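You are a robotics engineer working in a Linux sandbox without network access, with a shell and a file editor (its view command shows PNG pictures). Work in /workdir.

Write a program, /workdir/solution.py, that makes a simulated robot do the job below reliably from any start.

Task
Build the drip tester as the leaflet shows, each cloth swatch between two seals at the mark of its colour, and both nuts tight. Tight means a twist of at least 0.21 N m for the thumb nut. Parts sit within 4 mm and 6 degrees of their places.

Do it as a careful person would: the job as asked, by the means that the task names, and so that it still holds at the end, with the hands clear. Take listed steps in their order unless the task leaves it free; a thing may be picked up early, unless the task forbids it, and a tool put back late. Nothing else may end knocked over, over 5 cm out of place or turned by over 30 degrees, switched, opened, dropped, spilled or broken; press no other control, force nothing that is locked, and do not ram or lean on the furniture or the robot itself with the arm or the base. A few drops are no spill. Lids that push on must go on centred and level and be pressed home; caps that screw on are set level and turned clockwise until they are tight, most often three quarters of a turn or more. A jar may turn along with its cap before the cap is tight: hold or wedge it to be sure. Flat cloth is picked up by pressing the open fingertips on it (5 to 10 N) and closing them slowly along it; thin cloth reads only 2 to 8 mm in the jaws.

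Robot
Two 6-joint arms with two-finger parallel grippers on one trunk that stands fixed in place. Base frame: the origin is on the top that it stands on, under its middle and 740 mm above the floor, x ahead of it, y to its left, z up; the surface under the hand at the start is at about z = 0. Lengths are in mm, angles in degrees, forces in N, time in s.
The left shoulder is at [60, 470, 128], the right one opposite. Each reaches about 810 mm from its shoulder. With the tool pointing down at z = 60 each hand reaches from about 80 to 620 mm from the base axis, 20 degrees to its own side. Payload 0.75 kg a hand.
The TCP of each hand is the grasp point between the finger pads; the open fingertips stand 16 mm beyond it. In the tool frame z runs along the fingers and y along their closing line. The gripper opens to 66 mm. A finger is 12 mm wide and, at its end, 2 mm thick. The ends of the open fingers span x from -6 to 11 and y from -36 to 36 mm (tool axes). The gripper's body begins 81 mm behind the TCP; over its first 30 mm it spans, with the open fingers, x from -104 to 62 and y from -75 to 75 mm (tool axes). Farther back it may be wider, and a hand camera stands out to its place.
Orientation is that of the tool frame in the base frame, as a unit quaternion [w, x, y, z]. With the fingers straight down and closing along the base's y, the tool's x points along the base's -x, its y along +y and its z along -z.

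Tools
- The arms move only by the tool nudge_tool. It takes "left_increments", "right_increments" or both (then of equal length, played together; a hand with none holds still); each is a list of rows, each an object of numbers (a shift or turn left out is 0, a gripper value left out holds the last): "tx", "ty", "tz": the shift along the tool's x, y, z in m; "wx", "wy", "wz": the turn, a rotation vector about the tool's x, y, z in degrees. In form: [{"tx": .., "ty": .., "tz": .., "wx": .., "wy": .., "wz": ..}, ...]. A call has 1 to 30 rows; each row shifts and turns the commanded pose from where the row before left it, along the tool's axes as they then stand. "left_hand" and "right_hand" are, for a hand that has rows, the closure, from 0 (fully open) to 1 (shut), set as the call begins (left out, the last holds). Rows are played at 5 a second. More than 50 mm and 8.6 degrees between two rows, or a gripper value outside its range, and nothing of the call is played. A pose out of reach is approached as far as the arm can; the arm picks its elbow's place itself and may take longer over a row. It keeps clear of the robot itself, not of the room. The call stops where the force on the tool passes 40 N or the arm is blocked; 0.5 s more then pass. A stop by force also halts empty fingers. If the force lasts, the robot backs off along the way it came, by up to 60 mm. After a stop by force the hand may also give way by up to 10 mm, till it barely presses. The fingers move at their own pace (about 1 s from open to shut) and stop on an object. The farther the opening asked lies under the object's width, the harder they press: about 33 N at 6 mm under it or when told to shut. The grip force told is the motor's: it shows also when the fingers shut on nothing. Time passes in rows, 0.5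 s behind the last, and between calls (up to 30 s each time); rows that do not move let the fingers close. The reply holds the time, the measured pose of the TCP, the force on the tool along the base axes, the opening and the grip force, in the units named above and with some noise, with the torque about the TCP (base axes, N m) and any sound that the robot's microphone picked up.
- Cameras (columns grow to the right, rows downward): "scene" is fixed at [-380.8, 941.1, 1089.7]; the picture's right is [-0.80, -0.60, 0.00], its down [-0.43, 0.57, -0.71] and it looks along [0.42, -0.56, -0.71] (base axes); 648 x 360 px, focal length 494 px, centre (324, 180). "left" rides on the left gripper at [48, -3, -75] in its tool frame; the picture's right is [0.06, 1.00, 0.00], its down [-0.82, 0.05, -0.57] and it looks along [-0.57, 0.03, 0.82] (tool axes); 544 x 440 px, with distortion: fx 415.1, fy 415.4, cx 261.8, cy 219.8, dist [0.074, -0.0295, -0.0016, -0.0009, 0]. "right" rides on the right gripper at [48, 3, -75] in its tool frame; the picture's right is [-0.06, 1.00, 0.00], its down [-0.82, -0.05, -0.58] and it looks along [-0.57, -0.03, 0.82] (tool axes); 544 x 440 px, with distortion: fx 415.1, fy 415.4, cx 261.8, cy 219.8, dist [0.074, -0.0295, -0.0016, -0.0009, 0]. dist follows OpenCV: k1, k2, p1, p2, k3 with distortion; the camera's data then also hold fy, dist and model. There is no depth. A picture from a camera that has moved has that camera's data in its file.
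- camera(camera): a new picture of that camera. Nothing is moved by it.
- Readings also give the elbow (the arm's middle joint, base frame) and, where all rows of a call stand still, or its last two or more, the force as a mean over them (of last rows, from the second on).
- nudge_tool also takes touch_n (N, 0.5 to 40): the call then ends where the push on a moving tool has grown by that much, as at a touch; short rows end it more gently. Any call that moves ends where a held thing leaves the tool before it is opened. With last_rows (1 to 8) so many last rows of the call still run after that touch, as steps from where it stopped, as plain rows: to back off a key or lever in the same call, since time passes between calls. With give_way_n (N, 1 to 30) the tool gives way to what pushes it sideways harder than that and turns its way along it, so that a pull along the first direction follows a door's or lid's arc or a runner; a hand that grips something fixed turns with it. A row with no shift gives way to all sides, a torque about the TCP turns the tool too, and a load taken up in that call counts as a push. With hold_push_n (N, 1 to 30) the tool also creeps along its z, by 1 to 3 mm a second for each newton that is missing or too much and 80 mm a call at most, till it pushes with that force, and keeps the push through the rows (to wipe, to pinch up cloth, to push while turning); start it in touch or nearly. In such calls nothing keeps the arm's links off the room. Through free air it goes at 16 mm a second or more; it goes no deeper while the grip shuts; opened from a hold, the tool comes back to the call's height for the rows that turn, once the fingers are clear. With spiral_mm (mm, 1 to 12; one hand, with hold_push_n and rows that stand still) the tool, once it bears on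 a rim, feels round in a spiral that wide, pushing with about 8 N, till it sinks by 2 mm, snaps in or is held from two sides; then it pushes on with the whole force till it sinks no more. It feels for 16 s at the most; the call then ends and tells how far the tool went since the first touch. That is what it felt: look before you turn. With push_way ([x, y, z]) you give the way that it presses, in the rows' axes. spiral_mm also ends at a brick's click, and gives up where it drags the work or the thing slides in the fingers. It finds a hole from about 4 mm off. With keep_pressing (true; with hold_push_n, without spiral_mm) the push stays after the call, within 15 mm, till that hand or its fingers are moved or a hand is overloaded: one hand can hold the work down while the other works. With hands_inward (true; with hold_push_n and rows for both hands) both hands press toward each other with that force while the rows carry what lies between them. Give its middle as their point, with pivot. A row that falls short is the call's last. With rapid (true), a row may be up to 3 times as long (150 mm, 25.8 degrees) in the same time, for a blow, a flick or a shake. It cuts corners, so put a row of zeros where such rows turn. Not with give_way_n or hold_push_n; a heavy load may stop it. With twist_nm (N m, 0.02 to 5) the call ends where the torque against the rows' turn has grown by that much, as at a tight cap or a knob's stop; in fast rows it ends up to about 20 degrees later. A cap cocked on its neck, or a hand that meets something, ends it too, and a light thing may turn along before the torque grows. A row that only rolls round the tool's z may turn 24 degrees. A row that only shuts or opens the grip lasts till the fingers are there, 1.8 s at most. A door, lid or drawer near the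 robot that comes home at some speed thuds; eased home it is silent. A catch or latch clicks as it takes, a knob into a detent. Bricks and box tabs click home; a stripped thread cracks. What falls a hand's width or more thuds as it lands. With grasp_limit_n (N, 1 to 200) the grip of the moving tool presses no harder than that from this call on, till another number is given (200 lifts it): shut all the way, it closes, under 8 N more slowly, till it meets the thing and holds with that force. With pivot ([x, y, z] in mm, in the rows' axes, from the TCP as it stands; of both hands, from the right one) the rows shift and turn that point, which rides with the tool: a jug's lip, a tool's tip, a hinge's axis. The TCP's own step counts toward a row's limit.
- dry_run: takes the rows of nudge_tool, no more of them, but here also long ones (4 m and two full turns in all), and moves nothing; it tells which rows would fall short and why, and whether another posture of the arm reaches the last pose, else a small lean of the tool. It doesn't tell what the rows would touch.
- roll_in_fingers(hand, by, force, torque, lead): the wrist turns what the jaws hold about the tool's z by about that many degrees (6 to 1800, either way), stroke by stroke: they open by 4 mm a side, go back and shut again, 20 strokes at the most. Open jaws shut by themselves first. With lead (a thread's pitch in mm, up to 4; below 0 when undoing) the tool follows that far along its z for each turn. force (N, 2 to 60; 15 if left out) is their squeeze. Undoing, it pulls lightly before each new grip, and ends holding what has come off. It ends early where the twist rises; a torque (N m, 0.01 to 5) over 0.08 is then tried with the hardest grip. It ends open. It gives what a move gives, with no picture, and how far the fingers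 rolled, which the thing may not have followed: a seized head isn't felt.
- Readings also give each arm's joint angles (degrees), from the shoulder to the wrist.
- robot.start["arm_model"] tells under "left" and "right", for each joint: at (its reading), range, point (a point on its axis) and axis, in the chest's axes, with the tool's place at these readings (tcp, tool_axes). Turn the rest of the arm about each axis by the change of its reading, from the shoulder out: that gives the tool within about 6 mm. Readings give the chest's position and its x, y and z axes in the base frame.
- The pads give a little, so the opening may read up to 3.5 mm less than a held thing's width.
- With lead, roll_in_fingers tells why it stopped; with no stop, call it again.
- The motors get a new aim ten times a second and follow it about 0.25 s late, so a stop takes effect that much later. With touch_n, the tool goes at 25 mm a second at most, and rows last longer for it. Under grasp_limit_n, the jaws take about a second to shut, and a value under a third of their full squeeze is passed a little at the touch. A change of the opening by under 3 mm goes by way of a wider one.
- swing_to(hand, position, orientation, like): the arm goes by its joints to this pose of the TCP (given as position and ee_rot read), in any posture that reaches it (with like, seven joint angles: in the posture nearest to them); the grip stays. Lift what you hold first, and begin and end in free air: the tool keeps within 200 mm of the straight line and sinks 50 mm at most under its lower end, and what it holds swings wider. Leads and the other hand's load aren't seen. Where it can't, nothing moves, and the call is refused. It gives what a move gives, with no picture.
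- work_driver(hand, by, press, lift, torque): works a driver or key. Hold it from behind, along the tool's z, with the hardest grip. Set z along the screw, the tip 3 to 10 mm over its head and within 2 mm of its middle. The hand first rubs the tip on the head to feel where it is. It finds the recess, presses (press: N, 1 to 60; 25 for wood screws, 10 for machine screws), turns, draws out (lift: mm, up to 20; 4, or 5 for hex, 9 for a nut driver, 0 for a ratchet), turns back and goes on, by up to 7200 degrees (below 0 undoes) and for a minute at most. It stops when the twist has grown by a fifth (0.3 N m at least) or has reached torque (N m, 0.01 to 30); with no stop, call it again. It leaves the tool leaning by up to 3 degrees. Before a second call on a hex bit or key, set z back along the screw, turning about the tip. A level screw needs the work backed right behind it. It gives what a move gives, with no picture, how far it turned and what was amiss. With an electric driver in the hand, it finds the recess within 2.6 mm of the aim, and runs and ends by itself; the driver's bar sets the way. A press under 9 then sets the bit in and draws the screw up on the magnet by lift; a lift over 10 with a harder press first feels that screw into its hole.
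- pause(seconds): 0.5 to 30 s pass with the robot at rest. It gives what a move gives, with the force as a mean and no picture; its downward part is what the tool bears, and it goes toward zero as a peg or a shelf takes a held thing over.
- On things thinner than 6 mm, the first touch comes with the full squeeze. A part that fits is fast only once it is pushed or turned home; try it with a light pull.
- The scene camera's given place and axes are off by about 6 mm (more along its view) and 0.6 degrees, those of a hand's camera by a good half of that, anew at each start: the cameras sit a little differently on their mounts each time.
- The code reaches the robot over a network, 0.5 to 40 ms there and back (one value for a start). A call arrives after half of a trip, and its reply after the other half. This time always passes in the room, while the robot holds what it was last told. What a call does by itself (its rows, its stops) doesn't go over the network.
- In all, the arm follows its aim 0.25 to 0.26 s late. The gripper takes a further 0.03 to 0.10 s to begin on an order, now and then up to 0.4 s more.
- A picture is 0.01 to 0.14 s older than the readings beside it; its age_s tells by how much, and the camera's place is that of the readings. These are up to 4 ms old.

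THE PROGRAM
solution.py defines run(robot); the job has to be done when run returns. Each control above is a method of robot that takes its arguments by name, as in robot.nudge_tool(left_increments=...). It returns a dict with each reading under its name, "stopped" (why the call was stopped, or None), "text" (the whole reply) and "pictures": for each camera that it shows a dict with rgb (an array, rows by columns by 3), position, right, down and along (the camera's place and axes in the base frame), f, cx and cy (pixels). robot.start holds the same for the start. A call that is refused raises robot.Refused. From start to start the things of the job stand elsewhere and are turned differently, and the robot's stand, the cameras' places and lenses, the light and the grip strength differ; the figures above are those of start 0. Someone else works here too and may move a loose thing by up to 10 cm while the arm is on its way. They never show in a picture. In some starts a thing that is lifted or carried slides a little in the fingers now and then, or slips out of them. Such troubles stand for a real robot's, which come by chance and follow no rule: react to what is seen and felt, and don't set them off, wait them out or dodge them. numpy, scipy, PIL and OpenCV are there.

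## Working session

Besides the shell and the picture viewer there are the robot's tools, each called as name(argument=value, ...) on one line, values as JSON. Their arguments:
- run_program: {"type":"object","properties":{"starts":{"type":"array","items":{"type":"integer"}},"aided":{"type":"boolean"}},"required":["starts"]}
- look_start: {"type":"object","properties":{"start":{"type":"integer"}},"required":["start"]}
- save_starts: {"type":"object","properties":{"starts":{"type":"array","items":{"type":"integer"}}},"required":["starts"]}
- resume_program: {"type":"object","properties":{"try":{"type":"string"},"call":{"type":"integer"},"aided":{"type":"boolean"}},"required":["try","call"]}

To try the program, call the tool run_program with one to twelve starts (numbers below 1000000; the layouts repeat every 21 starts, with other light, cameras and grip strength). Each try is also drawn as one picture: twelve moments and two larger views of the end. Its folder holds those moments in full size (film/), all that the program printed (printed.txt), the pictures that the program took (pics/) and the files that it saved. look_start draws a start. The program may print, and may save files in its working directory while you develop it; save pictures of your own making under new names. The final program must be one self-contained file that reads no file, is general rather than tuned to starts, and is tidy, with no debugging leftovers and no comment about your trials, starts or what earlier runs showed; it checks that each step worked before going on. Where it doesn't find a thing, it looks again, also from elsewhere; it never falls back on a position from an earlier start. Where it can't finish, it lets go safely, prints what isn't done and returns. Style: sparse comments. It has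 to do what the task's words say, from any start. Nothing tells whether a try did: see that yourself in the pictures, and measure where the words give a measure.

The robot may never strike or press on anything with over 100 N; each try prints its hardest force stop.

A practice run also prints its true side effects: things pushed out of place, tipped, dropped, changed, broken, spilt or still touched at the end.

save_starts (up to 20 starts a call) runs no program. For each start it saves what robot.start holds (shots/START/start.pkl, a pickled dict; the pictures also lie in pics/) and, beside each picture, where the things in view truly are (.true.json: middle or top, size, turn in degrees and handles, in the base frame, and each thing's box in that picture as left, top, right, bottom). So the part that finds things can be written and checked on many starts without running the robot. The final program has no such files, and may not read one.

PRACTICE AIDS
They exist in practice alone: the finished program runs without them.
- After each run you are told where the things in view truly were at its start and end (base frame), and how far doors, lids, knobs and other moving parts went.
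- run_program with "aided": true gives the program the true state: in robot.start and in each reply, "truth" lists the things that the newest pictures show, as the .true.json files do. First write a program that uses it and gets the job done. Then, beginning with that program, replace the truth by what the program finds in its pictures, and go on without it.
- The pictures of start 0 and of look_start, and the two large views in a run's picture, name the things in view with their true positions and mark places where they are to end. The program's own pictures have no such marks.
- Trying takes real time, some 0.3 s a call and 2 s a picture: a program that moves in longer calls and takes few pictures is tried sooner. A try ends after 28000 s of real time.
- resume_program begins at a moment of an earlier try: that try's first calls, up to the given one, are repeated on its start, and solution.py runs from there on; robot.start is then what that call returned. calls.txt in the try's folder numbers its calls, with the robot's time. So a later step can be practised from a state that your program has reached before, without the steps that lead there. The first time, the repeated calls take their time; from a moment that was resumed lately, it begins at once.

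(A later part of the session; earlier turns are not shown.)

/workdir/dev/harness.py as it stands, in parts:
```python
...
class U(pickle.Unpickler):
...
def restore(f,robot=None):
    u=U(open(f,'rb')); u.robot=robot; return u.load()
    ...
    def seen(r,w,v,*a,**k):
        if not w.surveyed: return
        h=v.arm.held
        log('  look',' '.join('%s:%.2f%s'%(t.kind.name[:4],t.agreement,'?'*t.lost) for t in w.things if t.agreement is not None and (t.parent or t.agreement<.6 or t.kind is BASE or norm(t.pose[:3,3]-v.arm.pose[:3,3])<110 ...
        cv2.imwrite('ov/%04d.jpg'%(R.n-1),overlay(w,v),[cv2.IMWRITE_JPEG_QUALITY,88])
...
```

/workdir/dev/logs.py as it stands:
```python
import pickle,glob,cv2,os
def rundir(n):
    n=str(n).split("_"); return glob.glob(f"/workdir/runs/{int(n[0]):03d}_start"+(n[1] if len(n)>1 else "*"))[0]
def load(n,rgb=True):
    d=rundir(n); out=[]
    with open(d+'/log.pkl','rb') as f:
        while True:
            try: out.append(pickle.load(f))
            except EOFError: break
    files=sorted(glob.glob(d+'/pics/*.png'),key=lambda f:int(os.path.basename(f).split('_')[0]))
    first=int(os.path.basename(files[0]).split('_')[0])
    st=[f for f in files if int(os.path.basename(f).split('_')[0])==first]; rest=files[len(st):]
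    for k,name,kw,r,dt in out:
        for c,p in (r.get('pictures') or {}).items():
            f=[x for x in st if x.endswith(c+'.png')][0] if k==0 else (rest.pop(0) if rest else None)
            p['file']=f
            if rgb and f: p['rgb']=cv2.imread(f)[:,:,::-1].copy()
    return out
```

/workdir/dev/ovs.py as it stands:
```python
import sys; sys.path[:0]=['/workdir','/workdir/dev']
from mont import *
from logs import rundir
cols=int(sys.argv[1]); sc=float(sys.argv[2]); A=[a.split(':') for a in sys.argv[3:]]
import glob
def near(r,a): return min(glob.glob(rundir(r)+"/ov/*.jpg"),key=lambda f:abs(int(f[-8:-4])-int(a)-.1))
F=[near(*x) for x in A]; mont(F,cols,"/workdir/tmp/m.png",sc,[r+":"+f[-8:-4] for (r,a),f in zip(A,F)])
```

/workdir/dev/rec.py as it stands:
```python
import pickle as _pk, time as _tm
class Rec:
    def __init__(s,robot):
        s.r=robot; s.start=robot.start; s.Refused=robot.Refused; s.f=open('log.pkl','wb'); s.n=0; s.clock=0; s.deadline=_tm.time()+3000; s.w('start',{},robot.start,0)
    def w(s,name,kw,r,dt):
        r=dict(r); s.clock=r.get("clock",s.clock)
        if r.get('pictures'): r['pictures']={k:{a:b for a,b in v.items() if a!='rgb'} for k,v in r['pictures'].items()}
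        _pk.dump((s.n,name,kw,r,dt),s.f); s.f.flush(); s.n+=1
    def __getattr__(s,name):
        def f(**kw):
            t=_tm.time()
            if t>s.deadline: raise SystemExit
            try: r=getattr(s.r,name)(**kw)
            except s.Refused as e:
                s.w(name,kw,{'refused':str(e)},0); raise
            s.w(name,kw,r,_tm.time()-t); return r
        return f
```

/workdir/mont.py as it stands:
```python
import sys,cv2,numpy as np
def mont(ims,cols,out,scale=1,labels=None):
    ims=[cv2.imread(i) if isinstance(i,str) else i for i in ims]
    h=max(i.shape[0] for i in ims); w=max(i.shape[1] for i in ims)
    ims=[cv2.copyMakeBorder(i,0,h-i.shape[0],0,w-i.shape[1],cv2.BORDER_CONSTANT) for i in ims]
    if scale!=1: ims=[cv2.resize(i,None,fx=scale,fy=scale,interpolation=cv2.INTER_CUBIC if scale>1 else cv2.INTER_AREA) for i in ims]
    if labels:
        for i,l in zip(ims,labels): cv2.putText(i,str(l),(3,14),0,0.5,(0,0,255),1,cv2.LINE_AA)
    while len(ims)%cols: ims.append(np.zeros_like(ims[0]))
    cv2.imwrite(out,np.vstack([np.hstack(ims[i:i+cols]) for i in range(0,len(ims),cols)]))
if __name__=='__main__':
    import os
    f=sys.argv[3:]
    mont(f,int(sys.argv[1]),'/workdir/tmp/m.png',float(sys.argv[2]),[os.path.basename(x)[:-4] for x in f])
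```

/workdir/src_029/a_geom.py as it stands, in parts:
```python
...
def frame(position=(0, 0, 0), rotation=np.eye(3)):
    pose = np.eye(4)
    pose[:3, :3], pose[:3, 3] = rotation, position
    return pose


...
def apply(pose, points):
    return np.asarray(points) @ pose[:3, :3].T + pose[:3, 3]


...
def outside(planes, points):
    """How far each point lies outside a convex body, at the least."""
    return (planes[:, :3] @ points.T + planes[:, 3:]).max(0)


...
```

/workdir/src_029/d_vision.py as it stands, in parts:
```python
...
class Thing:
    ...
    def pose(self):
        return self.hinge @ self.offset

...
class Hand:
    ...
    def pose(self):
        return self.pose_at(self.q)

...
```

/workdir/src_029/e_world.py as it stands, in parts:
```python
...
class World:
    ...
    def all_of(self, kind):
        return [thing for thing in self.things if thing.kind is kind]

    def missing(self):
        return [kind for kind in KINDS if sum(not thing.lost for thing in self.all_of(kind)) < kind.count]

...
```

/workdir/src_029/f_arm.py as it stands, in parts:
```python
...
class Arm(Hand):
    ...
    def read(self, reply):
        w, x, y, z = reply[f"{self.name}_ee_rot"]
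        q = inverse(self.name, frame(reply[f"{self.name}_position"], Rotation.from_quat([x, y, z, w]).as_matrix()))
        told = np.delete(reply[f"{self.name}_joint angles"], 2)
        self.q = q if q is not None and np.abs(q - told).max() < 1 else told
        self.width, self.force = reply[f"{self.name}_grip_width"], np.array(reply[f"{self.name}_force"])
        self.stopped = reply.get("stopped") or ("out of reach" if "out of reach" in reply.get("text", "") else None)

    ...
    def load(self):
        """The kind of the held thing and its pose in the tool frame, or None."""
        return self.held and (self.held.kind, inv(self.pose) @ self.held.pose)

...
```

run_program(starts=[2,5,9,14,17,20], aided=true)

```text
start 2: the program ran to its end; ended at 468 s after 526 calls; force stops 1, the hardest at 45 N; side effects: none; picture: runs/030_start2/film.png
truly, at the start (base frame, mm): drip tester base middle [300.0, -7.0, 63.0], turned -88.0 degrees; white lower plate middle [417.0, 144.0, 17.0], turned -90.0 degrees; teal upper plate middle [419.0, -150.0, 14.0], turned -89.0 degrees; tube yoke middle [222.0, -423.0, 9.0], turned 99.0 degrees; drip cup middle [205.0, 423.0, 18.0], turned -165.0 degrees; spacer sleeve middle [258.0, 420.0, 25.0], turned -10.0 degrees; rubber seal middle [224.0, 196.0, 4.0], turned -80.0 degrees; rubber seal middle [327.0, 332.0, 4.0], turned -59.0 degrees; blue swatch hoop middle [190.0, -150.0, 4.0], turned -16.0 degrees; water tube middle [185.0, -58.0, 60.0], turned -54.0 degrees; funnel middle [219.0, 350.0, 28.0], turned 159.0 degrees; drip cup middle [129.0, 114.0, 18.0], turned 138.0 degrees; spacer sleeve middle [123.0, 309.0, 25.0], turned 35.0 degrees; rubber seal middle [293.0, 246.0, 4.0],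 turned -78.0 degrees; rubber seal middle [346.0, 424.0, 4.0], turned 53.0 degrees; orange swatch hoop middle [275.0, -200.0, 4.0], turned 99.0 degrees
truly, at the end (base frame, mm): drip tester base middle [300.0, -7.0, 63.0], turned -88.0 degrees; white lower plate middle [417.0, 144.0, 17.0], turned -90.0 degrees; teal upper plate middle [419.0, -150.0, 14.0], turned -89.0 degrees; tube yoke middle [364.0, -565.0, 9.0], turned -88.0 degrees; drip cup middle [205.0, 423.0, 18.0], turned -165.0 degrees; spacer sleeve middle [258.0, 420.0, 25.0], turned -10.0 degrees; rubber seal middle [224.0, 196.0, 4.0], turned -80.0 degrees; rubber seal middle [327.0, 332.0, 4.0], turned -59.0 degrees; blue swatch hoop middle [190.0, -150.0, 4.0], turned -16.0 degrees; water tube middle [185.0, -58.0, 60.0], turned -54.0 degrees; funnel middle [219.0, 350.0, 28.0], turned 159.0 degrees; drip cup middle [129.0, 114.0, 18.0], turned 138.0 degrees; spacer sleeve middle [123.0, 309.0, 25.0], turned 35.0 degrees; rubber seal middle [293.0, 246.0, 4.0], turned -78.0 degrees; rubber seal middle [346.0, 424.0, 4.0], turned 53.0 degrees; orange swatch hoop middle [275.0, -200.0, 4.0], turned 99.0 degrees
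real 596 troubles 4 drops 0 open []

start 5: the program ran to its end; ended at 340 s after 606 calls; force stops 0; side effects: none; picture: runs/030_start5/film.png
truly, at the start (base frame, mm): drip tester base middle [294.0, 6.0, 63.0], turned -90.0 degrees; white lower plate middle [139.0, 155.0, 17.0], turned -98.0 degrees; teal upper plate middle [418.0, -150.0, 14.0], turned -90.0 degrees; tube yoke middle [339.0, -521.0, 9.0], turned 153.0 degrees; drip cup middle [393.0, 237.0, 18.0], turned -16.0 degrees; spacer sleeve middle [247.0, 484.0, 25.0], turned -11.0 degrees; rubber seal middle [439.0, 138.0, 4.0], turned -117.0 degrees; rubber seal middle [244.0, 371.0, 4.0], turned -96.0 degrees; blue swatch hoop middle [166.0, -163.0, 4.0], turned -85.0 degrees; water tube middle [501.0, -247.0, 60.0], turned -96.0 degrees; funnel middle [350.0, 502.0, 28.0], turned -133.0 degrees; drip cup middle [466.0, 35.0, 18.0], turned 24.0 degrees; spacer sleeve middle [179.0, 349.0, 25.0], turned -96.0 degrees; rubber seal middle [230.0, 291.0, 4.0], turned -103.0 degrees; rubber seal middle [308.0, 296.0, 4.0], turned -122.0 degrees; orange swatch hoop middle [227.0, -264.0, 4.0], turned -120.0 degrees
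truly, at the end (base frame, mm): drip tester base middle [294.0, 6.0, 63.0], turned -90.0 degrees; white lower plate middle [139.0, 155.0, 17.0], turned -98.0 degrees; teal upper plate middle [418.0, -150.0, 14.0], turned -90.0 degrees; tube yoke middle [442.0, -479.0, 9.0], turned -90.0 degrees; drip cup middle [393.0, 237.0, 18.0], turned -16.0 degrees; spacer sleeve middle [247.0, 484.0, 25.0], turned -11.0 degrees; rubber seal middle [439.0, 138.0, 4.0], turned -117.0 degrees; rubber seal middle [244.0, 371.0, 4.0], turned -96.0 degrees; blue swatch hoop middle [166.0, -163.0, 4.0], turned -85.0 degrees; water tube middle [501.0, -247.0, 60.0], turned -96.0 degrees; funnel middle [350.0, 502.0, 28.0], turned -133.0 degrees; drip cup middle [466.0, 35.0, 18.0], turned 24.0 degrees; spacer sleeve middle [179.0, 349.0, 25.0], turned -96.0 degrees; rubber seal middle [230.0, 291.0, 4.0], turned -103.0 degrees; rubber seal middle [308.0, 296.0, 4.0], turned -122.0 degrees; orange swatch hoop middle [227.0, -264.0, 4.0], turned -120.0 degrees
real 454 troubles 1 drops 0 open []

start 9: the program ran to its end; ended at 429 s after 391 calls; force stops 0; side effects: none; picture: runs/030_start9/film.png
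truly, at the start (base frame, mm): drip tester base middle [211.0, -88.0, 63.0], turned -105.0 degrees; white lower plate middle [429.0, 41.0, 17.0], turned -91.0 degrees; teal upper plate middle [428.0, -235.0, 14.0], turned -87.0 degrees; tube yoke middle [524.0, -447.0, 9.0], turned 44.0 degrees; drip cup middle [241.0, 114.0, 18.0], turned -70.0 degrees; spacer sleeve middle [276.0, 221.0, 25.0], turned -23.0 degrees; rubber seal middle [342.0, 4.0, 4.0], turned 95.0 degrees; rubber seal middle [341.0, 237.0, 4.0], turned -116.0 degrees; blue swatch hoop middle [79.0, -290.0, 4.0], turned -56.0 degrees; water tube middle [269.0, -566.0, 60.0], turned 120.0 degrees; funnel middle [136.0, 218.0, 28.0], turned -47.0 degrees; drip cup middle [432.0, 399.0, 18.0], turned 113.0 degrees; spacer sleeve middle [143.0, 136.0, 25.0], turned -108.0 degrees; rubber seal middle [338.0, 100.0, 4.0], turned -91.0 degrees; rubber seal middle [193.0, 351.0, 4.0], turned 152.0 degrees; orange swatch hoop middle [273.0, -288.0, 4.0], turned -68.0 degrees
truly, at the end (base frame, mm): drip tester base middle [211.0, -88.0, 63.0], turned -105.0 degrees; white lower plate middle [429.0, 41.0, 17.0], turned -91.0 degrees; teal upper plate middle [428.0, -235.0, 14.0], turned -87.0 degrees; tube yoke middle [456.0, -560.0, 9.0], turned -104.0 degrees; drip cup middle [241.0, 114.0, 18.0], turned -70.0 degrees; spacer sleeve middle [276.0, 221.0, 25.0], turned -23.0 degrees; rubber seal middle [342.0, 4.0, 4.0], turned 95.0 degrees; rubber seal middle [341.0, 237.0, 4.0], turned -116.0 degrees; blue swatch hoop middle [79.0, -290.0, 4.0], turned -56.0 degrees; water tube middle [269.0, -566.0, 60.0], turned 120.0 degrees; funnel middle [136.0, 218.0, 28.0], turned -47.0 degrees; drip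 cup middle [432.0, 399.0, 18.0], turned 113.0 degrees; spacer sleeve middle [143.0, 136.0, 25.0], turned -108.0 degrees; rubber seal middle [338.0, 100.0, 4.0], turned -91.0 degrees; rubber seal middle [193.0, 351.0, 4.0], turned 152.0 degrees; orange swatch hoop middle [273.0, -288.0, 4.0], turned -68.0 degrees
real 552 troubles 0 drops 0 open []

start 14: the program ran to its end; ended at 420 s after 542 calls; force stops 0; side effects: none; picture: runs/030_start14/film.png
truly, at the start (base frame, mm): drip tester base middle [283.0, -11.0, 63.0], turned -80.0 degrees; white lower plate middle [418.0, 130.0, 17.0], turned -90.0 degrees; teal upper plate middle [415.0, -146.0, 14.0], turned -87.0 degrees; tube yoke middle [371.0, -368.0, 9.0], turned -113.0 degrees; drip cup middle [56.0, 280.0, 18.0], turned 165.0 degrees; rubber seal middle [244.0, 187.0, 4.0], turned -122.0 degrees; rubber seal middle [225.0, 265.0, 4.0], turned -81.0 degrees; blue swatch hoop middle [249.0, -372.0, 4.0], turned -124.0 degrees; water tube middle [128.0, -3.0, 60.0], turned -70.0 degrees; funnel middle [536.0, 230.0, 28.0], turned 156.0 degrees; drip cup middle [192.0, 469.0, 18.0], turned -138.0 degrees; spacer sleeve middle [265.0, 356.0, 25.0], turned -19.0 degrees; rubber seal middle [338.0, 299.0, 4.0], turned 50.0 degrees; orange swatch hoop middle [122.0, -326.0, 4.0], turned 42.0 degrees; water tube middle [171.0, -234.0, 60.0], turned -64.0 degrees; funnel middle [590.0, 325.0, 28.0], turned 70.0 degrees
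truly, at the end (base frame, mm): drip tester base middle [283.0, -11.0, 63.0], turned -80.0 degrees; white lower plate middle [418.0, 130.0, 17.0], turned -90.0 degrees; teal upper plate middle [415.0, -146.0, 14.0], turned -87.0 degrees; tube yoke middle [407.0, -502.0, 9.0], turned 100.0 degrees; drip cup middle [56.0, 280.0, 18.0], turned 165.0 degrees; spacer sleeve middle [266.0, 410.0, 25.0], turned -24.0 degrees; rubber seal middle [244.0, 187.0, 4.0], turned -122.0 degrees; rubber seal middle [225.0, 265.0, 4.0], turned -81.0 degrees; blue swatch hoop middle [249.0, -372.0, 4.0], turned -124.0 degrees; water tube middle [128.0, -3.0, 60.0], turned -70.0 degrees; funnel middle [536.0, 230.0, 28.0], turned 156.0 degrees; drip cup middle [192.0, 469.0, 18.0], turned -138.0 degrees; spacer sleeve middle [265.0, 356.0, 25.0], turned -19.0 degrees; rubber seal middle [338.0, 299.0, 4.0], turned 50.0 degrees; rubber seal middle [351.0, 407.0, 4.0], turned -95.0 degrees; orange swatch hoop middle [122.0, -326.0, 4.0], turned 42.0 degrees
real 552 troubles 0 drops 0 open []

start 17: the program ran to its end; ended at 577 s after 1113 calls; force stops 0; side effects: none; picture: runs/030_start17/film.png
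truly, at the start (base frame, mm): drip tester base middle [303.0, -34.0, 63.0], turned -93.0 degrees; white lower plate middle [403.0, 249.0, 17.0], turned -87.0 degrees; teal upper plate middle [413.0, -46.0, 14.0], turned -90.0 degrees; tube yoke middle [493.0, -269.0, 9.0], turned 128.0 degrees; drip cup middle [571.0, 312.0, 18.0], turned 154.0 degrees; spacer sleeve middle [275.0, 333.0, 25.0], turned -173.0 degrees; rubber seal middle [322.0, 172.0, 4.0], turned -80.0 degrees; rubber seal middle [323.0, 446.0, 4.0], turned -69.0 degrees; blue swatch hoop middle [109.0, -39.0, 4.0], turned 148.0 degrees; water tube middle [28.0, -250.0, 60.0], turned 11.0 degrees; funnel middle [238.0, 409.0, 28.0], turned -24.0 degrees; spacer sleeve middle [491.0, 471.0, 25.0], turned 46.0 degrees; rubber seal middle [321.0, 269.0, 4.0], turned -106.0 degrees; rubber seal middle [355.0, 566.0, 4.0], turned -120.0 degrees; water tube middle [230.0, -278.0, 60.0], turned 73.0 degrees; funnel middle [235.0, 560.0, 28.0], turned -39.0 degrees
truly, at the end (base frame, mm): drip tester base middle [303.0, -34.0, 63.0], turned -93.0 degrees; white lower plate middle [403.0, 249.0, 17.0], turned -87.0 degrees; teal upper plate middle [413.0, -46.0, 14.0], turned -90.0 degrees; tube yoke middle [497.0, -464.0, 9.0], turned -93.0 degrees; drip cup middle [571.0, 312.0, 18.0], turned 154.0 degrees; spacer sleeve middle [275.0, 333.0, 25.0], turned -173.0 degrees; rubber seal middle [322.0, 172.0, 4.0], turned -80.0 degrees; rubber seal middle [323.0, 446.0, 4.0], turned -69.0 degrees; blue swatch hoop middle [109.0, -39.0, 4.0], turned 148.0 degrees; water tube middle [28.0, -250.0, 60.0], turned 11.0 degrees; funnel middle [238.0, 409.0, 28.0], turned -24.0 degrees; drip cup middle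 [141.0, 614.0, 18.0], turned -117.0 degrees; spacer sleeve middle [491.0, 471.0, 25.0], turned 46.0 degrees; rubber seal middle [321.0, 269.0, 4.0], turned -106.0 degrees; rubber seal middle [355.0, 566.0, 4.0], turned -120.0 degrees; orange swatch hoop middle [270.0, -354.0, 4.0], turned -39.0 degrees
real 795 troubles 2 drops 0 open []

start 20: the program ran to its end; ended at 186 s after 126 calls; force stops 0; side effects: none; picture: runs/030_start20/film.png
truly, at the start (base frame, mm): drip tester base middle [303.0, -98.0, 63.0], turned -86.0 degrees; white lower plate middle [419.0, 10.0, 17.0], turned -90.0 degrees; teal upper plate middle [426.0, -286.0, 14.0], turned -89.0 degrees; tube yoke middle [541.0, -461.0, 9.0], turned 3.0 degrees; drip cup middle [89.0, 87.0, 18.0], turned -158.0 degrees; spacer sleeve middle [166.0, -156.0, 25.0], turned -170.0 degrees; rubber seal middle [323.0, 83.0, 4.0], turned -90.0 degrees; rubber seal middle [298.0, 232.0, 4.0], turned -147.0 degrees; blue swatch hoop middle [347.0, -305.0, 4.0], turned -13.0 degrees; water tube middle [62.0, -239.0, 60.0], turned 30.0 degrees; funnel middle [188.0, 211.0, 28.0], turned -106.0 degrees; drip cup middle [124.0, 345.0, 18.0], turned 103.0 degrees; spacer sleeve middle [541.0, 231.0, 25.0], turned -42.0 degrees; rubber seal middle [333.0, 144.0, 4.0], turned -89.0 degrees; rubber seal middle [216.0, 337.0, 4.0], turned -68.0 degrees; orange swatch hoop middle [273.0, -328.0, 4.0], turned -86.0 degrees
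truly, at the end (base frame, mm): drip tester base middle [303.0, -98.0, 63.0], turned -86.0 degrees; white lower plate middle [419.0, 10.0, 17.0], turned -90.0 degrees; teal upper plate middle [426.0, -286.0, 14.0], turned -89.0 degrees; tube yoke middle [450.0, -540.0, 9.0], turned -87.0 degrees; drip cup middle [89.0, 87.0, 18.0], turned -158.0 degrees; spacer sleeve middle [166.0, -156.0, 25.0], turned -170.0 degrees; rubber seal middle [323.0, 83.0, 4.0], turned -90.0 degrees; rubber seal middle [298.0, 232.0, 4.0], turned -147.0 degrees; blue swatch hoop middle [347.0, -305.0, 4.0], turned -13.0 degrees; water tube middle [62.0, -239.0, 60.0], turned 30.0 degrees; funnel middle [188.0, 211.0, 28.0], turned -106.0 degrees; drip cup middle [124.0, 345.0, 18.0], turned 103.0 degrees; spacer sleeve middle [541.0, 231.0, 25.0], turned -42.0 degrees; rubber seal middle [333.0, 144.0, 4.0], turned -89.0 degrees; rubber seal middle [216.0, 337.0, 4.0], turned -68.0 degrees; orange swatch hoop middle [273.0, -328.0, 4.0], turned -86.0 degrees
real 186 troubles 2 drops 0 open []
```

```bash
cd /workdir; for s in 2 5 9 14 17 20; do echo "== $s"; grep -E "MOVE|TROUBLE|DROP|righted|DEFEAT|CRASH|END" runs/030_start$s/trace.txt | sed -E 's/ t=[0-9]+ real=[0-9]+//; s/-> table.*//' | cut -c1-135 | head -30; done
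```

```text
== 2
  70 DROP yoke 0 0 [ 404. -533.   74.] tip 76
 319 MOVE yoke [ 451. -481.   17.] tip 180 right cost 11.0 tilt 135 turn 180 w40 
 321 TROUBLE the yoke is not where it was
 322 TROUBLE out of reach
 333 MOVE yoke [ 377. -512.   17.] tip 180 right cost 10.6 tilt 140 turn 180 w40 
 336 TROUBLE the right arm was stopped: stopped in row 6 (right hand): the force on the tool passed its limit at 45 N (the readings are
 337 MOVE yoke [ 376. -513.   17.] tip 180 right cost 10.6 tilt 135 turn 180 w40 
 367 MOVE yoke [ 410. -487.   23.] tip 90 right cost 13.9 tilt 90 turn 180 w6 
 389 MOVE yoke [ 464. -568.    0.] tip 0 right cost 0.8 tilt 10 turn 180  
 407 FOUND righted 0
 416 DROP yoke 0 0 [ 404. -532.   83.] tip 77
 429 MOVE yoke [ 445. -490.   17.] tip 180 right cost 11.1 tilt 135 turn 180 w40 
 438 TROUBLE the yoke slipped out of the fingers
 447 MOVE yoke [ 367. -500.   22.] tip 90 right cost 13.9 tilt 90 turn 180 w6 
 470 MOVE yoke [ 445. -575.    0.] tip 0 right cost 0.8 tilt 10 turn 180  
 488 FOUND righted 1
 498 DROP yoke 0 0 [ 407. -543.   65.] tip 76
 507 MOVE yoke [ 419. -530.    0.] tip 0 right cost 1.2 tilt 10 turn 0  
 525 FOUND righted 2
 526 END
== 5
  47 DROP yoke 0 0 [ 400. -530.   73.] tip 80
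  56 MOVE yoke [ 387. -522.    0.] tip 0 right cost 0.8 tilt 10 turn 180  
  74 FOUND righted 0
  83 DROP yoke 0 0 [ 402. -548.   80.] tip 75
 479 MOVE yoke [ 434. -607.   17.] tip 180 right cost 10.5 tilt 135 turn 0 w40 
 518 MOVE yoke [ 444. -528.   22.] tip 86 right cost 14.7 tilt 90 turn 180 w6 
 542 MOVE yoke [ 444. -465.    0.] tip 0 right cost 0.9 tilt 10 turn 180  
 561 FOUND righted 1
 572 DROP yoke 0 0 [ 407. -535.   66.] tip 75
 582 MOVE yoke [ 402. -538.    0.] tip 0 right cost 1.2 tilt 10 turn 0  
 584 TROUBLE the yoke is not where it was
 587 MOVE yoke [ 349. -584.    0.] tip 0 right cost 1.1 tilt 10 turn 0  
 605 FOUND righted 2
 606 END
== 9
  47 DROP yoke 0 0 [ 422. -533.   74.] tip 79
 184 MOVE yoke [ 450. -462.   17.] tip 180 right cost 11.2 tilt 135 turn 0 w40 
 210 MOVE yoke [ 460. -587.   24.] tip 90 right cost 14.0 tilt 90 turn 180 w6 
 232 MOVE yoke [ 403. -609.    0.] tip 0 right cost 1.0 tilt 10 turn 180  
 251 FOUND righted 0
 260 DROP yoke 0 0 [ 418. -532.  108.] tip 80
 269 MOVE yoke [ 419. -526.    0.] tip 0 right cost 1.0 tilt 10 turn 0  
 287 FOUND righted 1
 296 DROP yoke 0 0 [ 420. -531.   96.] tip 83
 323 MOVE yoke [ 417. -478.   19.] tip 173 right cost 11.5 tilt 140 turn 180 w40 
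 350 MOVE yoke [ 498. -586.   22.] tip 81 right cost 15.5 tilt 90 turn 180 w6 
 372 MOVE yoke [ 405. -611.    0.] tip 0 right cost 1.0 tilt 10 turn 180  
 390 FOUND righted 2
 391 END
== 14
  48 DROP yoke 0 0 [ 400. -531.   77.] tip 78
 244 MOVE yoke [ 415. -477.   17.] tip 180 right cost 10.4 tilt 135 turn 180 w40 
 338 MOVE yoke [ 536. -358.   23.] tip 90 right cost 13.9 tilt 90 turn 180 w6 
 363 MOVE yoke [ 485. -489.    0.] tip 0 right cost 0.8 tilt 10 turn 180  
 381 FOUND righted 0
 391 DROP yoke 0 0 [ 403. -548.   75.] tip 80
 436 MOVE yoke [ 431. -602.   17.] tip 180 right cost 10.3 tilt 135 turn 0 w40 
 461 MOVE yoke [ 442. -531.   23.] tip 92 right cost 14.2 tilt 90 turn 180 w6 
 484 MOVE yoke [ 483. -427.    0.] tip 0 right cost 0.8 tilt 10 turn 180  
 502 FOUND righted 1
 512 DROP yoke 0 0 [ 405. -548.   67.] tip 78
 522 MOVE yoke [ 400. -544.    0.] tip 0 right cost 1.0 tilt 10 turn 180  
 541 FOUND righted 2
 542 END
== 17
  47 DROP yoke 0 0 [ 437. -312.   86.] tip 84
 819 MOVE yoke [ 426. -229.   17.] tip 180 right cost 11.4 tilt 135 turn 0 w40 
 884 MOVE yoke [ 444. -429.   21.] tip 89 right cost 14.2 tilt 90 turn 180 w6 
 908 MOVE yoke [ 444. -387.    0.] tip 0 right cost 0.7 tilt 10 turn 180  
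 927 FOUND righted 0
 937 DROP yoke 0 0 [ 441. -312.   72.] tip 78
 945 MOVE yoke [ 443. -241.   17.] tip 180 right cost 11.3 tilt 135 turn 180 w40 
 970 MOVE yoke [ 511. -381.   22.] tip 85 right cost 15.0 tilt 90 turn 0 w6 
 978 TROUBLE the fingers don't get to the yoke
 980 MOVE yoke [ 511. -381.   22.] tip 85 right cost 16.5 tilt 90 turn 0 w6 
1008 MOVE yoke [ 423. -345.   17.] tip 180 right cost 10.7 tilt 135 turn 0 w40 
1033 MOVE yoke [ 484. -468.   21.] tip 89 right cost 14.2 tilt 90 turn 180 w6 
1055 MOVE yoke [ 443. -389.    0.] tip 0 right cost 0.7 tilt 10 turn 180  
1073 FOUND righted 1
1083 DROP yoke 0 0 [ 439. -312.   70.] tip 78
1091 MOVE yoke [ 440. -327.    0.] tip 0 right cost 0.7 tilt 10 turn 180  
1093 TROUBLE the yoke is not where it was
1094 MOVE yoke [ 385. -308.    0.] tip 0 right cost 0.7 tilt 10 turn 180  
1112 FOUND righted 2
1113 END
== 20
  49 DROP yoke 0 0 [ 375. -606.   74.] tip 78
  58 MOVE yoke [ 364. -587.    0.] tip 0 right cost 0.7 tilt 10 turn 180  
  76 FOUND righted 0
  86 DROP yoke 0 0 [ 385. -595.   67.] tip 74
  95 MOVE yoke [ 373. -578.    0.] tip 0 right cost 0.7 tilt 10 turn 180  
 113 FOUND righted 1
 122 TROUBLE the yoke slipped out of the fingers
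 122 DEFEAT the yoke slipped out of the fingers
 124 TROUBLE the yoke slipped out of the fingers
 126 END
```

```bash
cd /workdir; awk '$1>=319 && $1<=340' runs/030_start2/trace.txt | cut -c1-210; echo; awk '$1>=955 && $1<=1008' runs/030_start17/trace.txt | grep -v "examine" | cut -c1-190; cd dev; python ovs.py 4 0.5 30_2:321 $(ls ../runs/030_start2/ov | awk -F. '$1>321 && $1<341 {printf "30_2:%d ",$1}') $(ls ../runs/030_start17/ov | awk -F. '$1>960 && $1<1003 {printf "30_17:%d ",$1}')
```

```text
 319 MOVE t=107 real=176 yoke [ 451. -481.   17.] tip 180 right cost 11.0 tilt 135 turn 180 w40 -> table [ 443.05 -527.94   21.  ]
 319  pick
 320   r to [ 509.9 -485.4   57.8] miss [-0.7  0.9 -3.4 -0.2  0.2  0. ] F [-4. -1. -0.]
 321   look yoke:0.00?  B [299.8  -5.9]
 321 TROUBLE the yoke is not where it was
 321 PRINT Trying again: the yoke is not where it was. 
 321  recover
 322   jaws 62.0 -> 61.8 
 322 TROUBLE out of reach
 323   r to [ 510.7 -485.5   91.8] miss [ 1.6 -0.8  4.5 -0.1 -0.6  0.1] F [-0.  1. -3.]
 323  examine
 324   r to [ 348.3 -478.   220. ] miss [-1.1  0.7 -2.4  0.   0.2  0. ] F [2. 0. 1.]
 325   FOUND yoke [(array([ 377., -514.,   17.]), 'tip 180', '0.89', 1)]
 325   look   B [299.8  -5.8]
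 325  examine
 327   r to [ 277.2 -500.   224.2] miss [ 1.2  0.2 -1.3 -0.3  0.   0.6] F [ 2. -0.  1.]
 328   FOUND yoke [(array([ 377., -513.,   17.]), 'tip 180', '0.89', 2)]
 328   look   B [299.8  -5.8]
 328  examine
 330   r to [ 244.9 -495.2  294.3] miss [ 1.4 -0.6  0.2 -0.  -0.2  0.1] F [ 2. -0.  1.]
 331   FOUND yoke [(array([ 377., -513.,   17.]), 'tip 180', '0.98', 3)]
 331   look   B [299.8  -5.8]
 333 MOVE t=141 real=208 yoke [ 377. -512.   17.] tip 180 right cost 10.6 tilt 140 turn 180 w40 -> table [ 483.56 -447.72   21.  ]
 333  pick
 334   r to [ 382.5 -456.8   60.5] miss [-0.7  0.  -8.1 -0.2  0.7 -0. ] F [-1. -2. 16.]
 335   look yoke:0.66  B [299.8  -5.7]
 336 TROUBLE the right arm was stopped: stopped in row 6 (right hand): the force on the tool passed its limit at 45 N (the readings are from after the stop); the commanded pose is now the measured one
 336 PRINT Trying again: the right arm was stopped: stopped in row 6 (right hand): the force on the tool passed its limit at 45 N (the readings are from after the stop); the commanded pose is now the measured o
 336  recover
 337   jaws 62.1 -> 62.1 
 337 MOVE t=162 real=236 yoke [ 376. -513.   17.] tip 180 right cost 10.6 tilt 135 turn 180 w40 -> table [ 483.56 -447.72   21.  ]
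 337  pick
 339   r to [ 434.7 -517.1   57.8] miss [ 2.5  0.2  4.3  0.1 -0.6 -0.2] F [-3. -0.  0.]
 340   look yoke:0.58  B [299.7  -5.8]

 955   r to [ 481.9 -416.2   54.6] miss [-1.3  0.4 -1.6 -0.1  0.3 -0. ] F [-0.  0.  0.]
 956   look yoke:0.12 teal:0.14 held [-0.  0.  0.  0.  0.  0.] B [302.3 -32.8]
 957   r to [ 481.9 -416.2   40.6] miss [ 0.6 -0.  -0.5  0.1 -0.  -0.1] F [-0. -0.  1.]
 958   look yoke:0.13 whit:0.00 teal:0.05? held [-0.  0.  0.  0.  0.  0.] B [302.3 -32.8]
 959   r to [ 481.9 -416.2   33.6] miss [ 0.2  0.1 -0.1  0.2  0.2 -0. ] F [0. 0. 0.]
 959   homed [ 0.14  0.12 -0.06  0.2   0.22 -0.03]
 960   r to [ 481.9 -416.2   26.6] miss [-0.5  0.3 -2.7  0.1  0.2  0.1] F [-0.  0.  3.]
 960   rise [-0.37 -0.39 -0.41] -3
 960  release
 962   jaws 46 -> 46.2 
 963   r to [ 496.5 -449.4   64.8] miss [-0.4  0.5  0.1 -0.1 -0.1  0. ] F [-3.  1.  0.]
 964   look base:0.46  B [302.3 -32.8]
 964   SEATED [ -0.  -21.    0.  -23.4 114.6 114.6] None
 965   r to [ 341.3 -439.   220. ] miss [ 0.3 -0.9 -1.9 -0.1  0.2  0. ] F [2. 0. 1.]
 966   FOUND yoke [(array([ 514., -398.,   27.]), 'tip 94', '0.78', 1)]
 966   look   B [302.3 -32.8]
 967   r to [ 415.8 -407.2  233.4] miss [ 1.6  0.   3.1  0.3 -0.7 -0. ] F [-2.  0. -2.]
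 968   FOUND yoke [(array([ 519., -397.,   21.]), 'tip 93', '0.77', 2)]
 968   look   B [302.2 -32.8]
 969   r to [ 386.6 -412.2  300.7] miss [ 2.  -0.3  0.3 -0.3 -0.3 -0.2] F [ 0.  0. -1.]
 970   FOUND yoke [(array([ 511., -381.,   22.]), 'tip 85', '0.65', 3)]
 970   look   B [302.2 -32.8]
 970 MOVE t=341 real=541 yoke [ 511. -381.   22.] tip 85 right cost 15.0 tilt 90 turn 0 w6 -> table [ 417.69 -334.8    12.91]
 970  pick
 971   r to [ 516.7 -387.5   90.3] miss [ 0.2 -1.3 -1.  -0.1 -0.1 -0.2] F [1. 1. 1.]
 972   look yoke:0.37  B [302.2 -32.8]
 973   r to [ 517.2 -389.3   68.4] miss [ 0.3 -0.2 -0.2 -0.1 -0.4  0.2] F [0. 0. 1.]
 974   look yoke:0.39  B [302.2 -32.8]
 975   r to [ 517.3 -389.8   62.4] miss [ 0.7 -0.6 -0.2 -0.2 -0.3  0.1] F [-0. -1.  1.]
 976   r to [ 517.7 -391.3   44.5] miss [ -1.4  -1.4 -12.7  -0.4   0.7   0.2] F [-4. -1. 18.]
 977   r to [ 517.7 -391.3   44.5] miss [ -1.7  -0.7 -12.9  -0.2   1.1   0. ] F [-4.  0. 21.]
 978   r to [ 517.7 -391.3   44.5] miss [ -1.6  -1.4 -12.9  -0.5   1.3   0. ] F [-6.  0. 23.]
 978 TROUBLE the fingers don't get to the yoke
 978 PRINT Trying again: the fingers don't get to the yoke. 
 978  recover
 979   jaws 27.8 -> 27.4 
 980   r to [ 518.5 -390.7  102.7] miss [ 3.1  0.9  9.9 -0.1 -1.3  0.2] F [-0.  1. -1.]
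 980 MOVE t=365 real=571 yoke [ 511. -381.   22.] tip 85 right cost 16.5 tilt 90 turn 0 w6 -> table [ 417.69 -334.8    12.91]
 980  pick
 981   r to [ 516.7 -387.5   90.3] miss [ 1.1 -0.6  5.9  0.2 -0.5 -0.2] F [-4. -1.  1.]
 982   look yoke:0.25  B [302.2 -32.8]
 983   r to [ 517.2 -389.3   68.4] miss [ 2.4 -0.1  7.2  0.1 -0.9 -0.2] F [-0.  0.  1.]
 984   look yoke:0.23  B [302.2 -32.8]
 985   r to [ 517.3 -389.8   62.4] miss [ 0.5  0.6  1.2 -0.1  0.  -0.1] F [3. 1. 0.]
 986   r to [ 517.7 -391.3   44.5] miss [-0.   0.2  1.1 -0.1  0.  -0.2] F [-0.  0.  2.]
 987   jaws 0 -> 6.0 
 988   r to [ 517.5 -391.6   67.3] miss [-0.6 -1.1  1.  -0.2  0.1  0.1] F [ 0.  0. -1.]
 988  place
 989   r to [ 417.3 -329.    61.5] miss [ 1.5 -2.   2.5 -0.5 -0.4 -0.2] F [ 0. -0. -0.]
 990   look yoke:0.21 held [-0. -0.  0. -0.  0.  0.] B [302.2 -32.8]
 991   r to [ 417.3 -329.    47.5] miss [ 1.5 -0.9  2.5 -0.5 -0.7 -0.1] F [-0.  1.  1.]
 992   look yoke:0.21 held [-0. -0.  0. -0.  0.  0.] B [302.2 -32.8]
 993   r to [ 417.3 -329.    40.5] miss [ 1.1 -0.7  0.8 -0.5 -0.5 -0.1] F [1. 1. 1.]
 993   homed [ 1.3  -0.9   0.78 -0.54 -0.49 -0.11]
 994   r to [ 417.3 -329.    33.5] miss [ 0.2 -0.1  1.8 -0.2 -0.1 -0.2] F [1. 0. 0.]
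 994   rise [-0.13 -2.96 -3.72] -3
 994  release
 996   jaws 12.3 -> 11.9 
 997   r to [ 402.5 -296.4   62.8] miss [ 0.5 -0.6  0.3 -0.1 -0.1  0.2] F [-0. -0. -2.]
 998   look   B [302.2 -32.8]
 998   SEATED [ -0.  -12.9  -5.8 -41.4  -8.8 -22.9] None
 999   r to [ 323.4 -374.9  220. ] miss [ 0.2 -1.2 -3.1 -0.1  0.8 -0.3] F [2. 2. 0.]
1000   FOUND yoke [(array([ 423., -345.,   17.]), 'tip 180', '0.94', 1)]
1000   look   B [302.2 -32.8]
1001   r to [ 297.1 -388.7  294.3] miss [ 2.2 -1.4 -0.3 -0.   0.2 -0.5] F [ 0. -0. -1.]
1002   FOUND yoke [(array([ 423., -346.,   17.]), 'tip 180', '0.98', 2)]
1002   look   B [302.2 -32.8]
1003   r to [ 405.4 -351.8  224.2] miss [-0.4  0.3  2.1  0.5 -0.1  0.3] F [-2. -1. -1.]
1004   FOUND yoke [(array([ 423., -346.,   17.]), 'tip 180', '0.99', 3)]
1004   look   B [302.2 -32.8]
1008 MOVE t=404 real=631 yoke [ 423. -345.   17.] tip 180 right cost 10.7 tilt 135 turn 0 w40 -> table [ 483.5  -467.75   21.  ]
1008  pick
```

View /workdir/tmp/m.png

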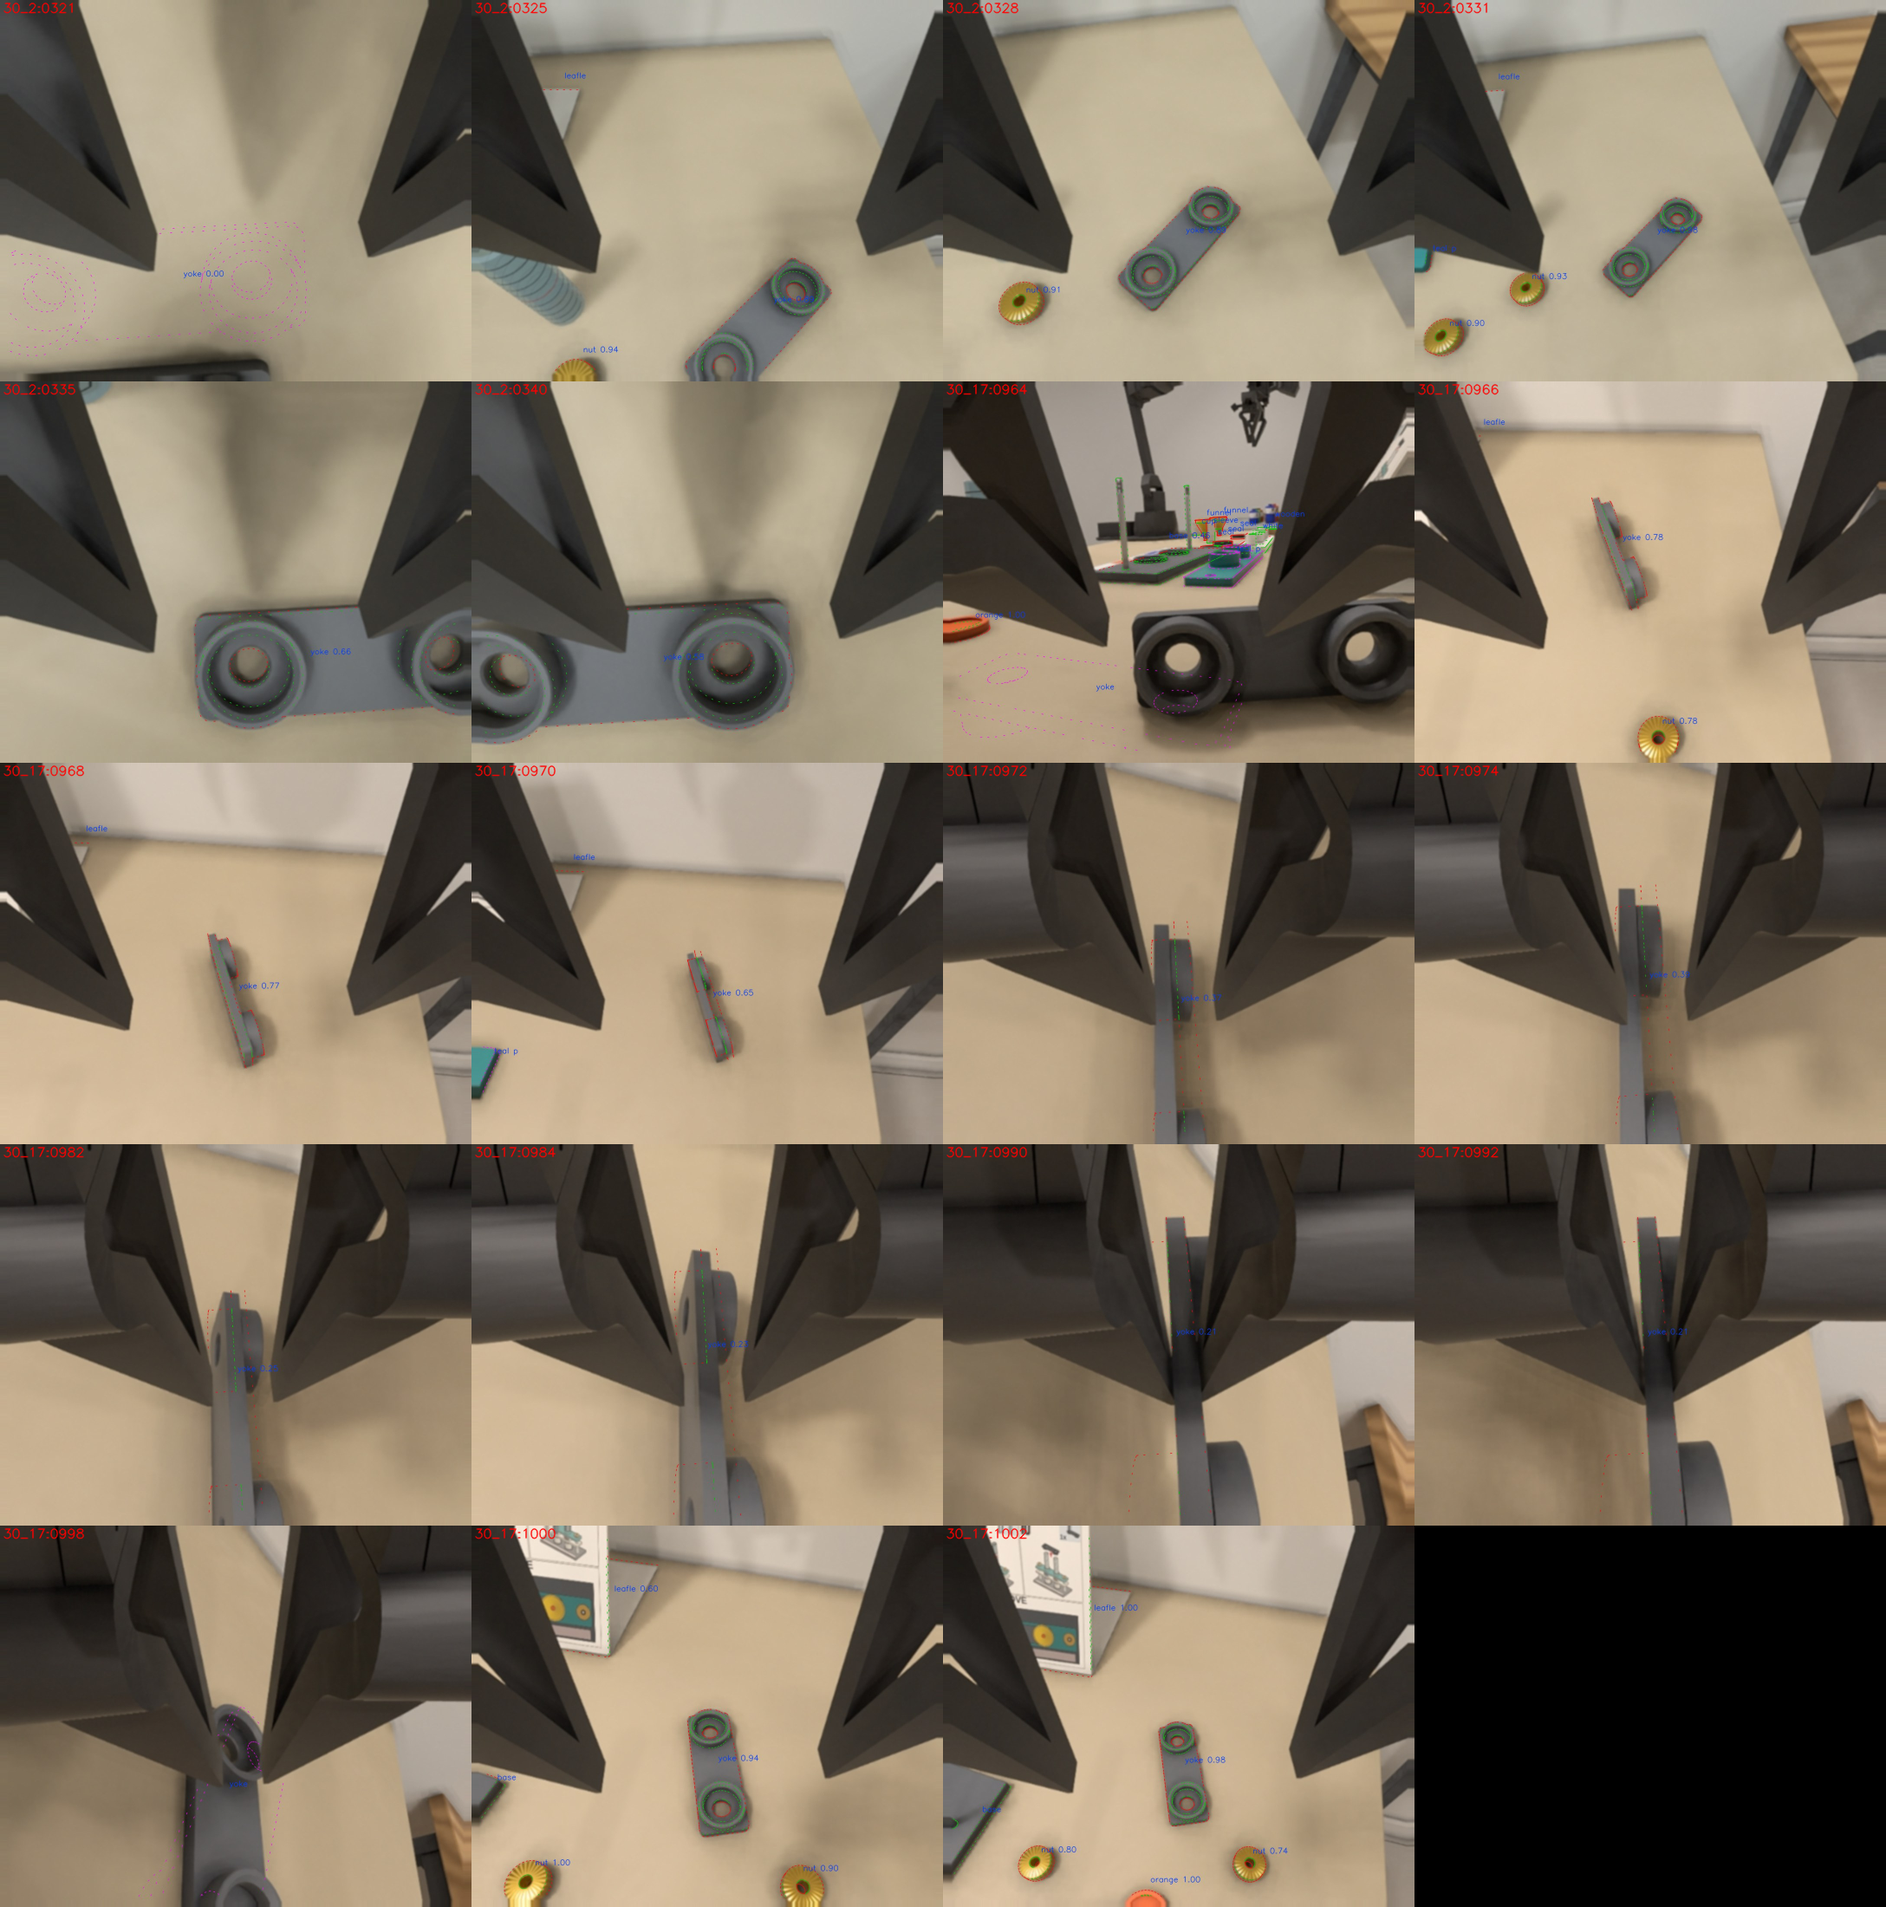

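```bash
cd /workdir/dev; export OMP_NUM_THREADS=1 OPENBLAS_NUM_THREADS=1; ls ../runs/030_start2/ck | grep -v see | tr '\n' ' '; python - <<'E'
from lib import *
import harness
f=sorted(x for x in glob.glob('/workdir/runs/030_start2/ck/0*.pkl') if int(x[-8:-4])<=333)[-1]
job=harness.restore(f); print(f,'missing',[k.name for k in job.world.missing()],[(t.pose[:3,3].round(),t.lost) for t in job.world.all_of(TUBE)])
L=load('30_2',False); seen=[(k,a['centre']) for k,n,kw,r,dt in L if 300<k<345 for a in r.get('truth',[]) if a['name']=='water tube']; print(seen[:8])
arm=job.arms[1]; arm.read([r for k,n,kw,r,dt in L if k==334][0])
for c in {tuple(np.round(c)) for k,c in seen}:
    pts=apply(frame([c[0],c[1],0]),TUBE.shape.cloud); loc=apply(inv(arm.pose),pts); print(c,'gap to gripper body',min(outside(p,loc).min() for p in BODY_PLANES).round(1))
E
```

```text
0072.pkl 0079.pkl 0323.pkl 0337.pkl 0356.pkl 0385.pkl 0418.pkl 0424.pkl 0439.pkl 0447.pkl 0466.pkl 0500.pkl 0507.pkl 0526.pkl /workdir/runs/030_start2/ck/0323.pkl missing ['yoke', 'tube'] [(array([185., -57.,   0.]), False)]
[(301, [185.0, -58.0, 60.0]), (302, [185.0, -58.0, 60.0]), (303, [185.0, -58.0, 60.0]), (304, [185.0, -58.0, 60.0]), (305, [185.0, -58.0, 60.0]), (306, [185.0, -58.0, 60.0]), (307, [185.0, -58.0, 60.0]), (308, [185.0, -58.0, 60.0])]
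(np.float64(185.0), np.float64(-58.0), np.float64(60.0)) gap to gripper body 344.2
```

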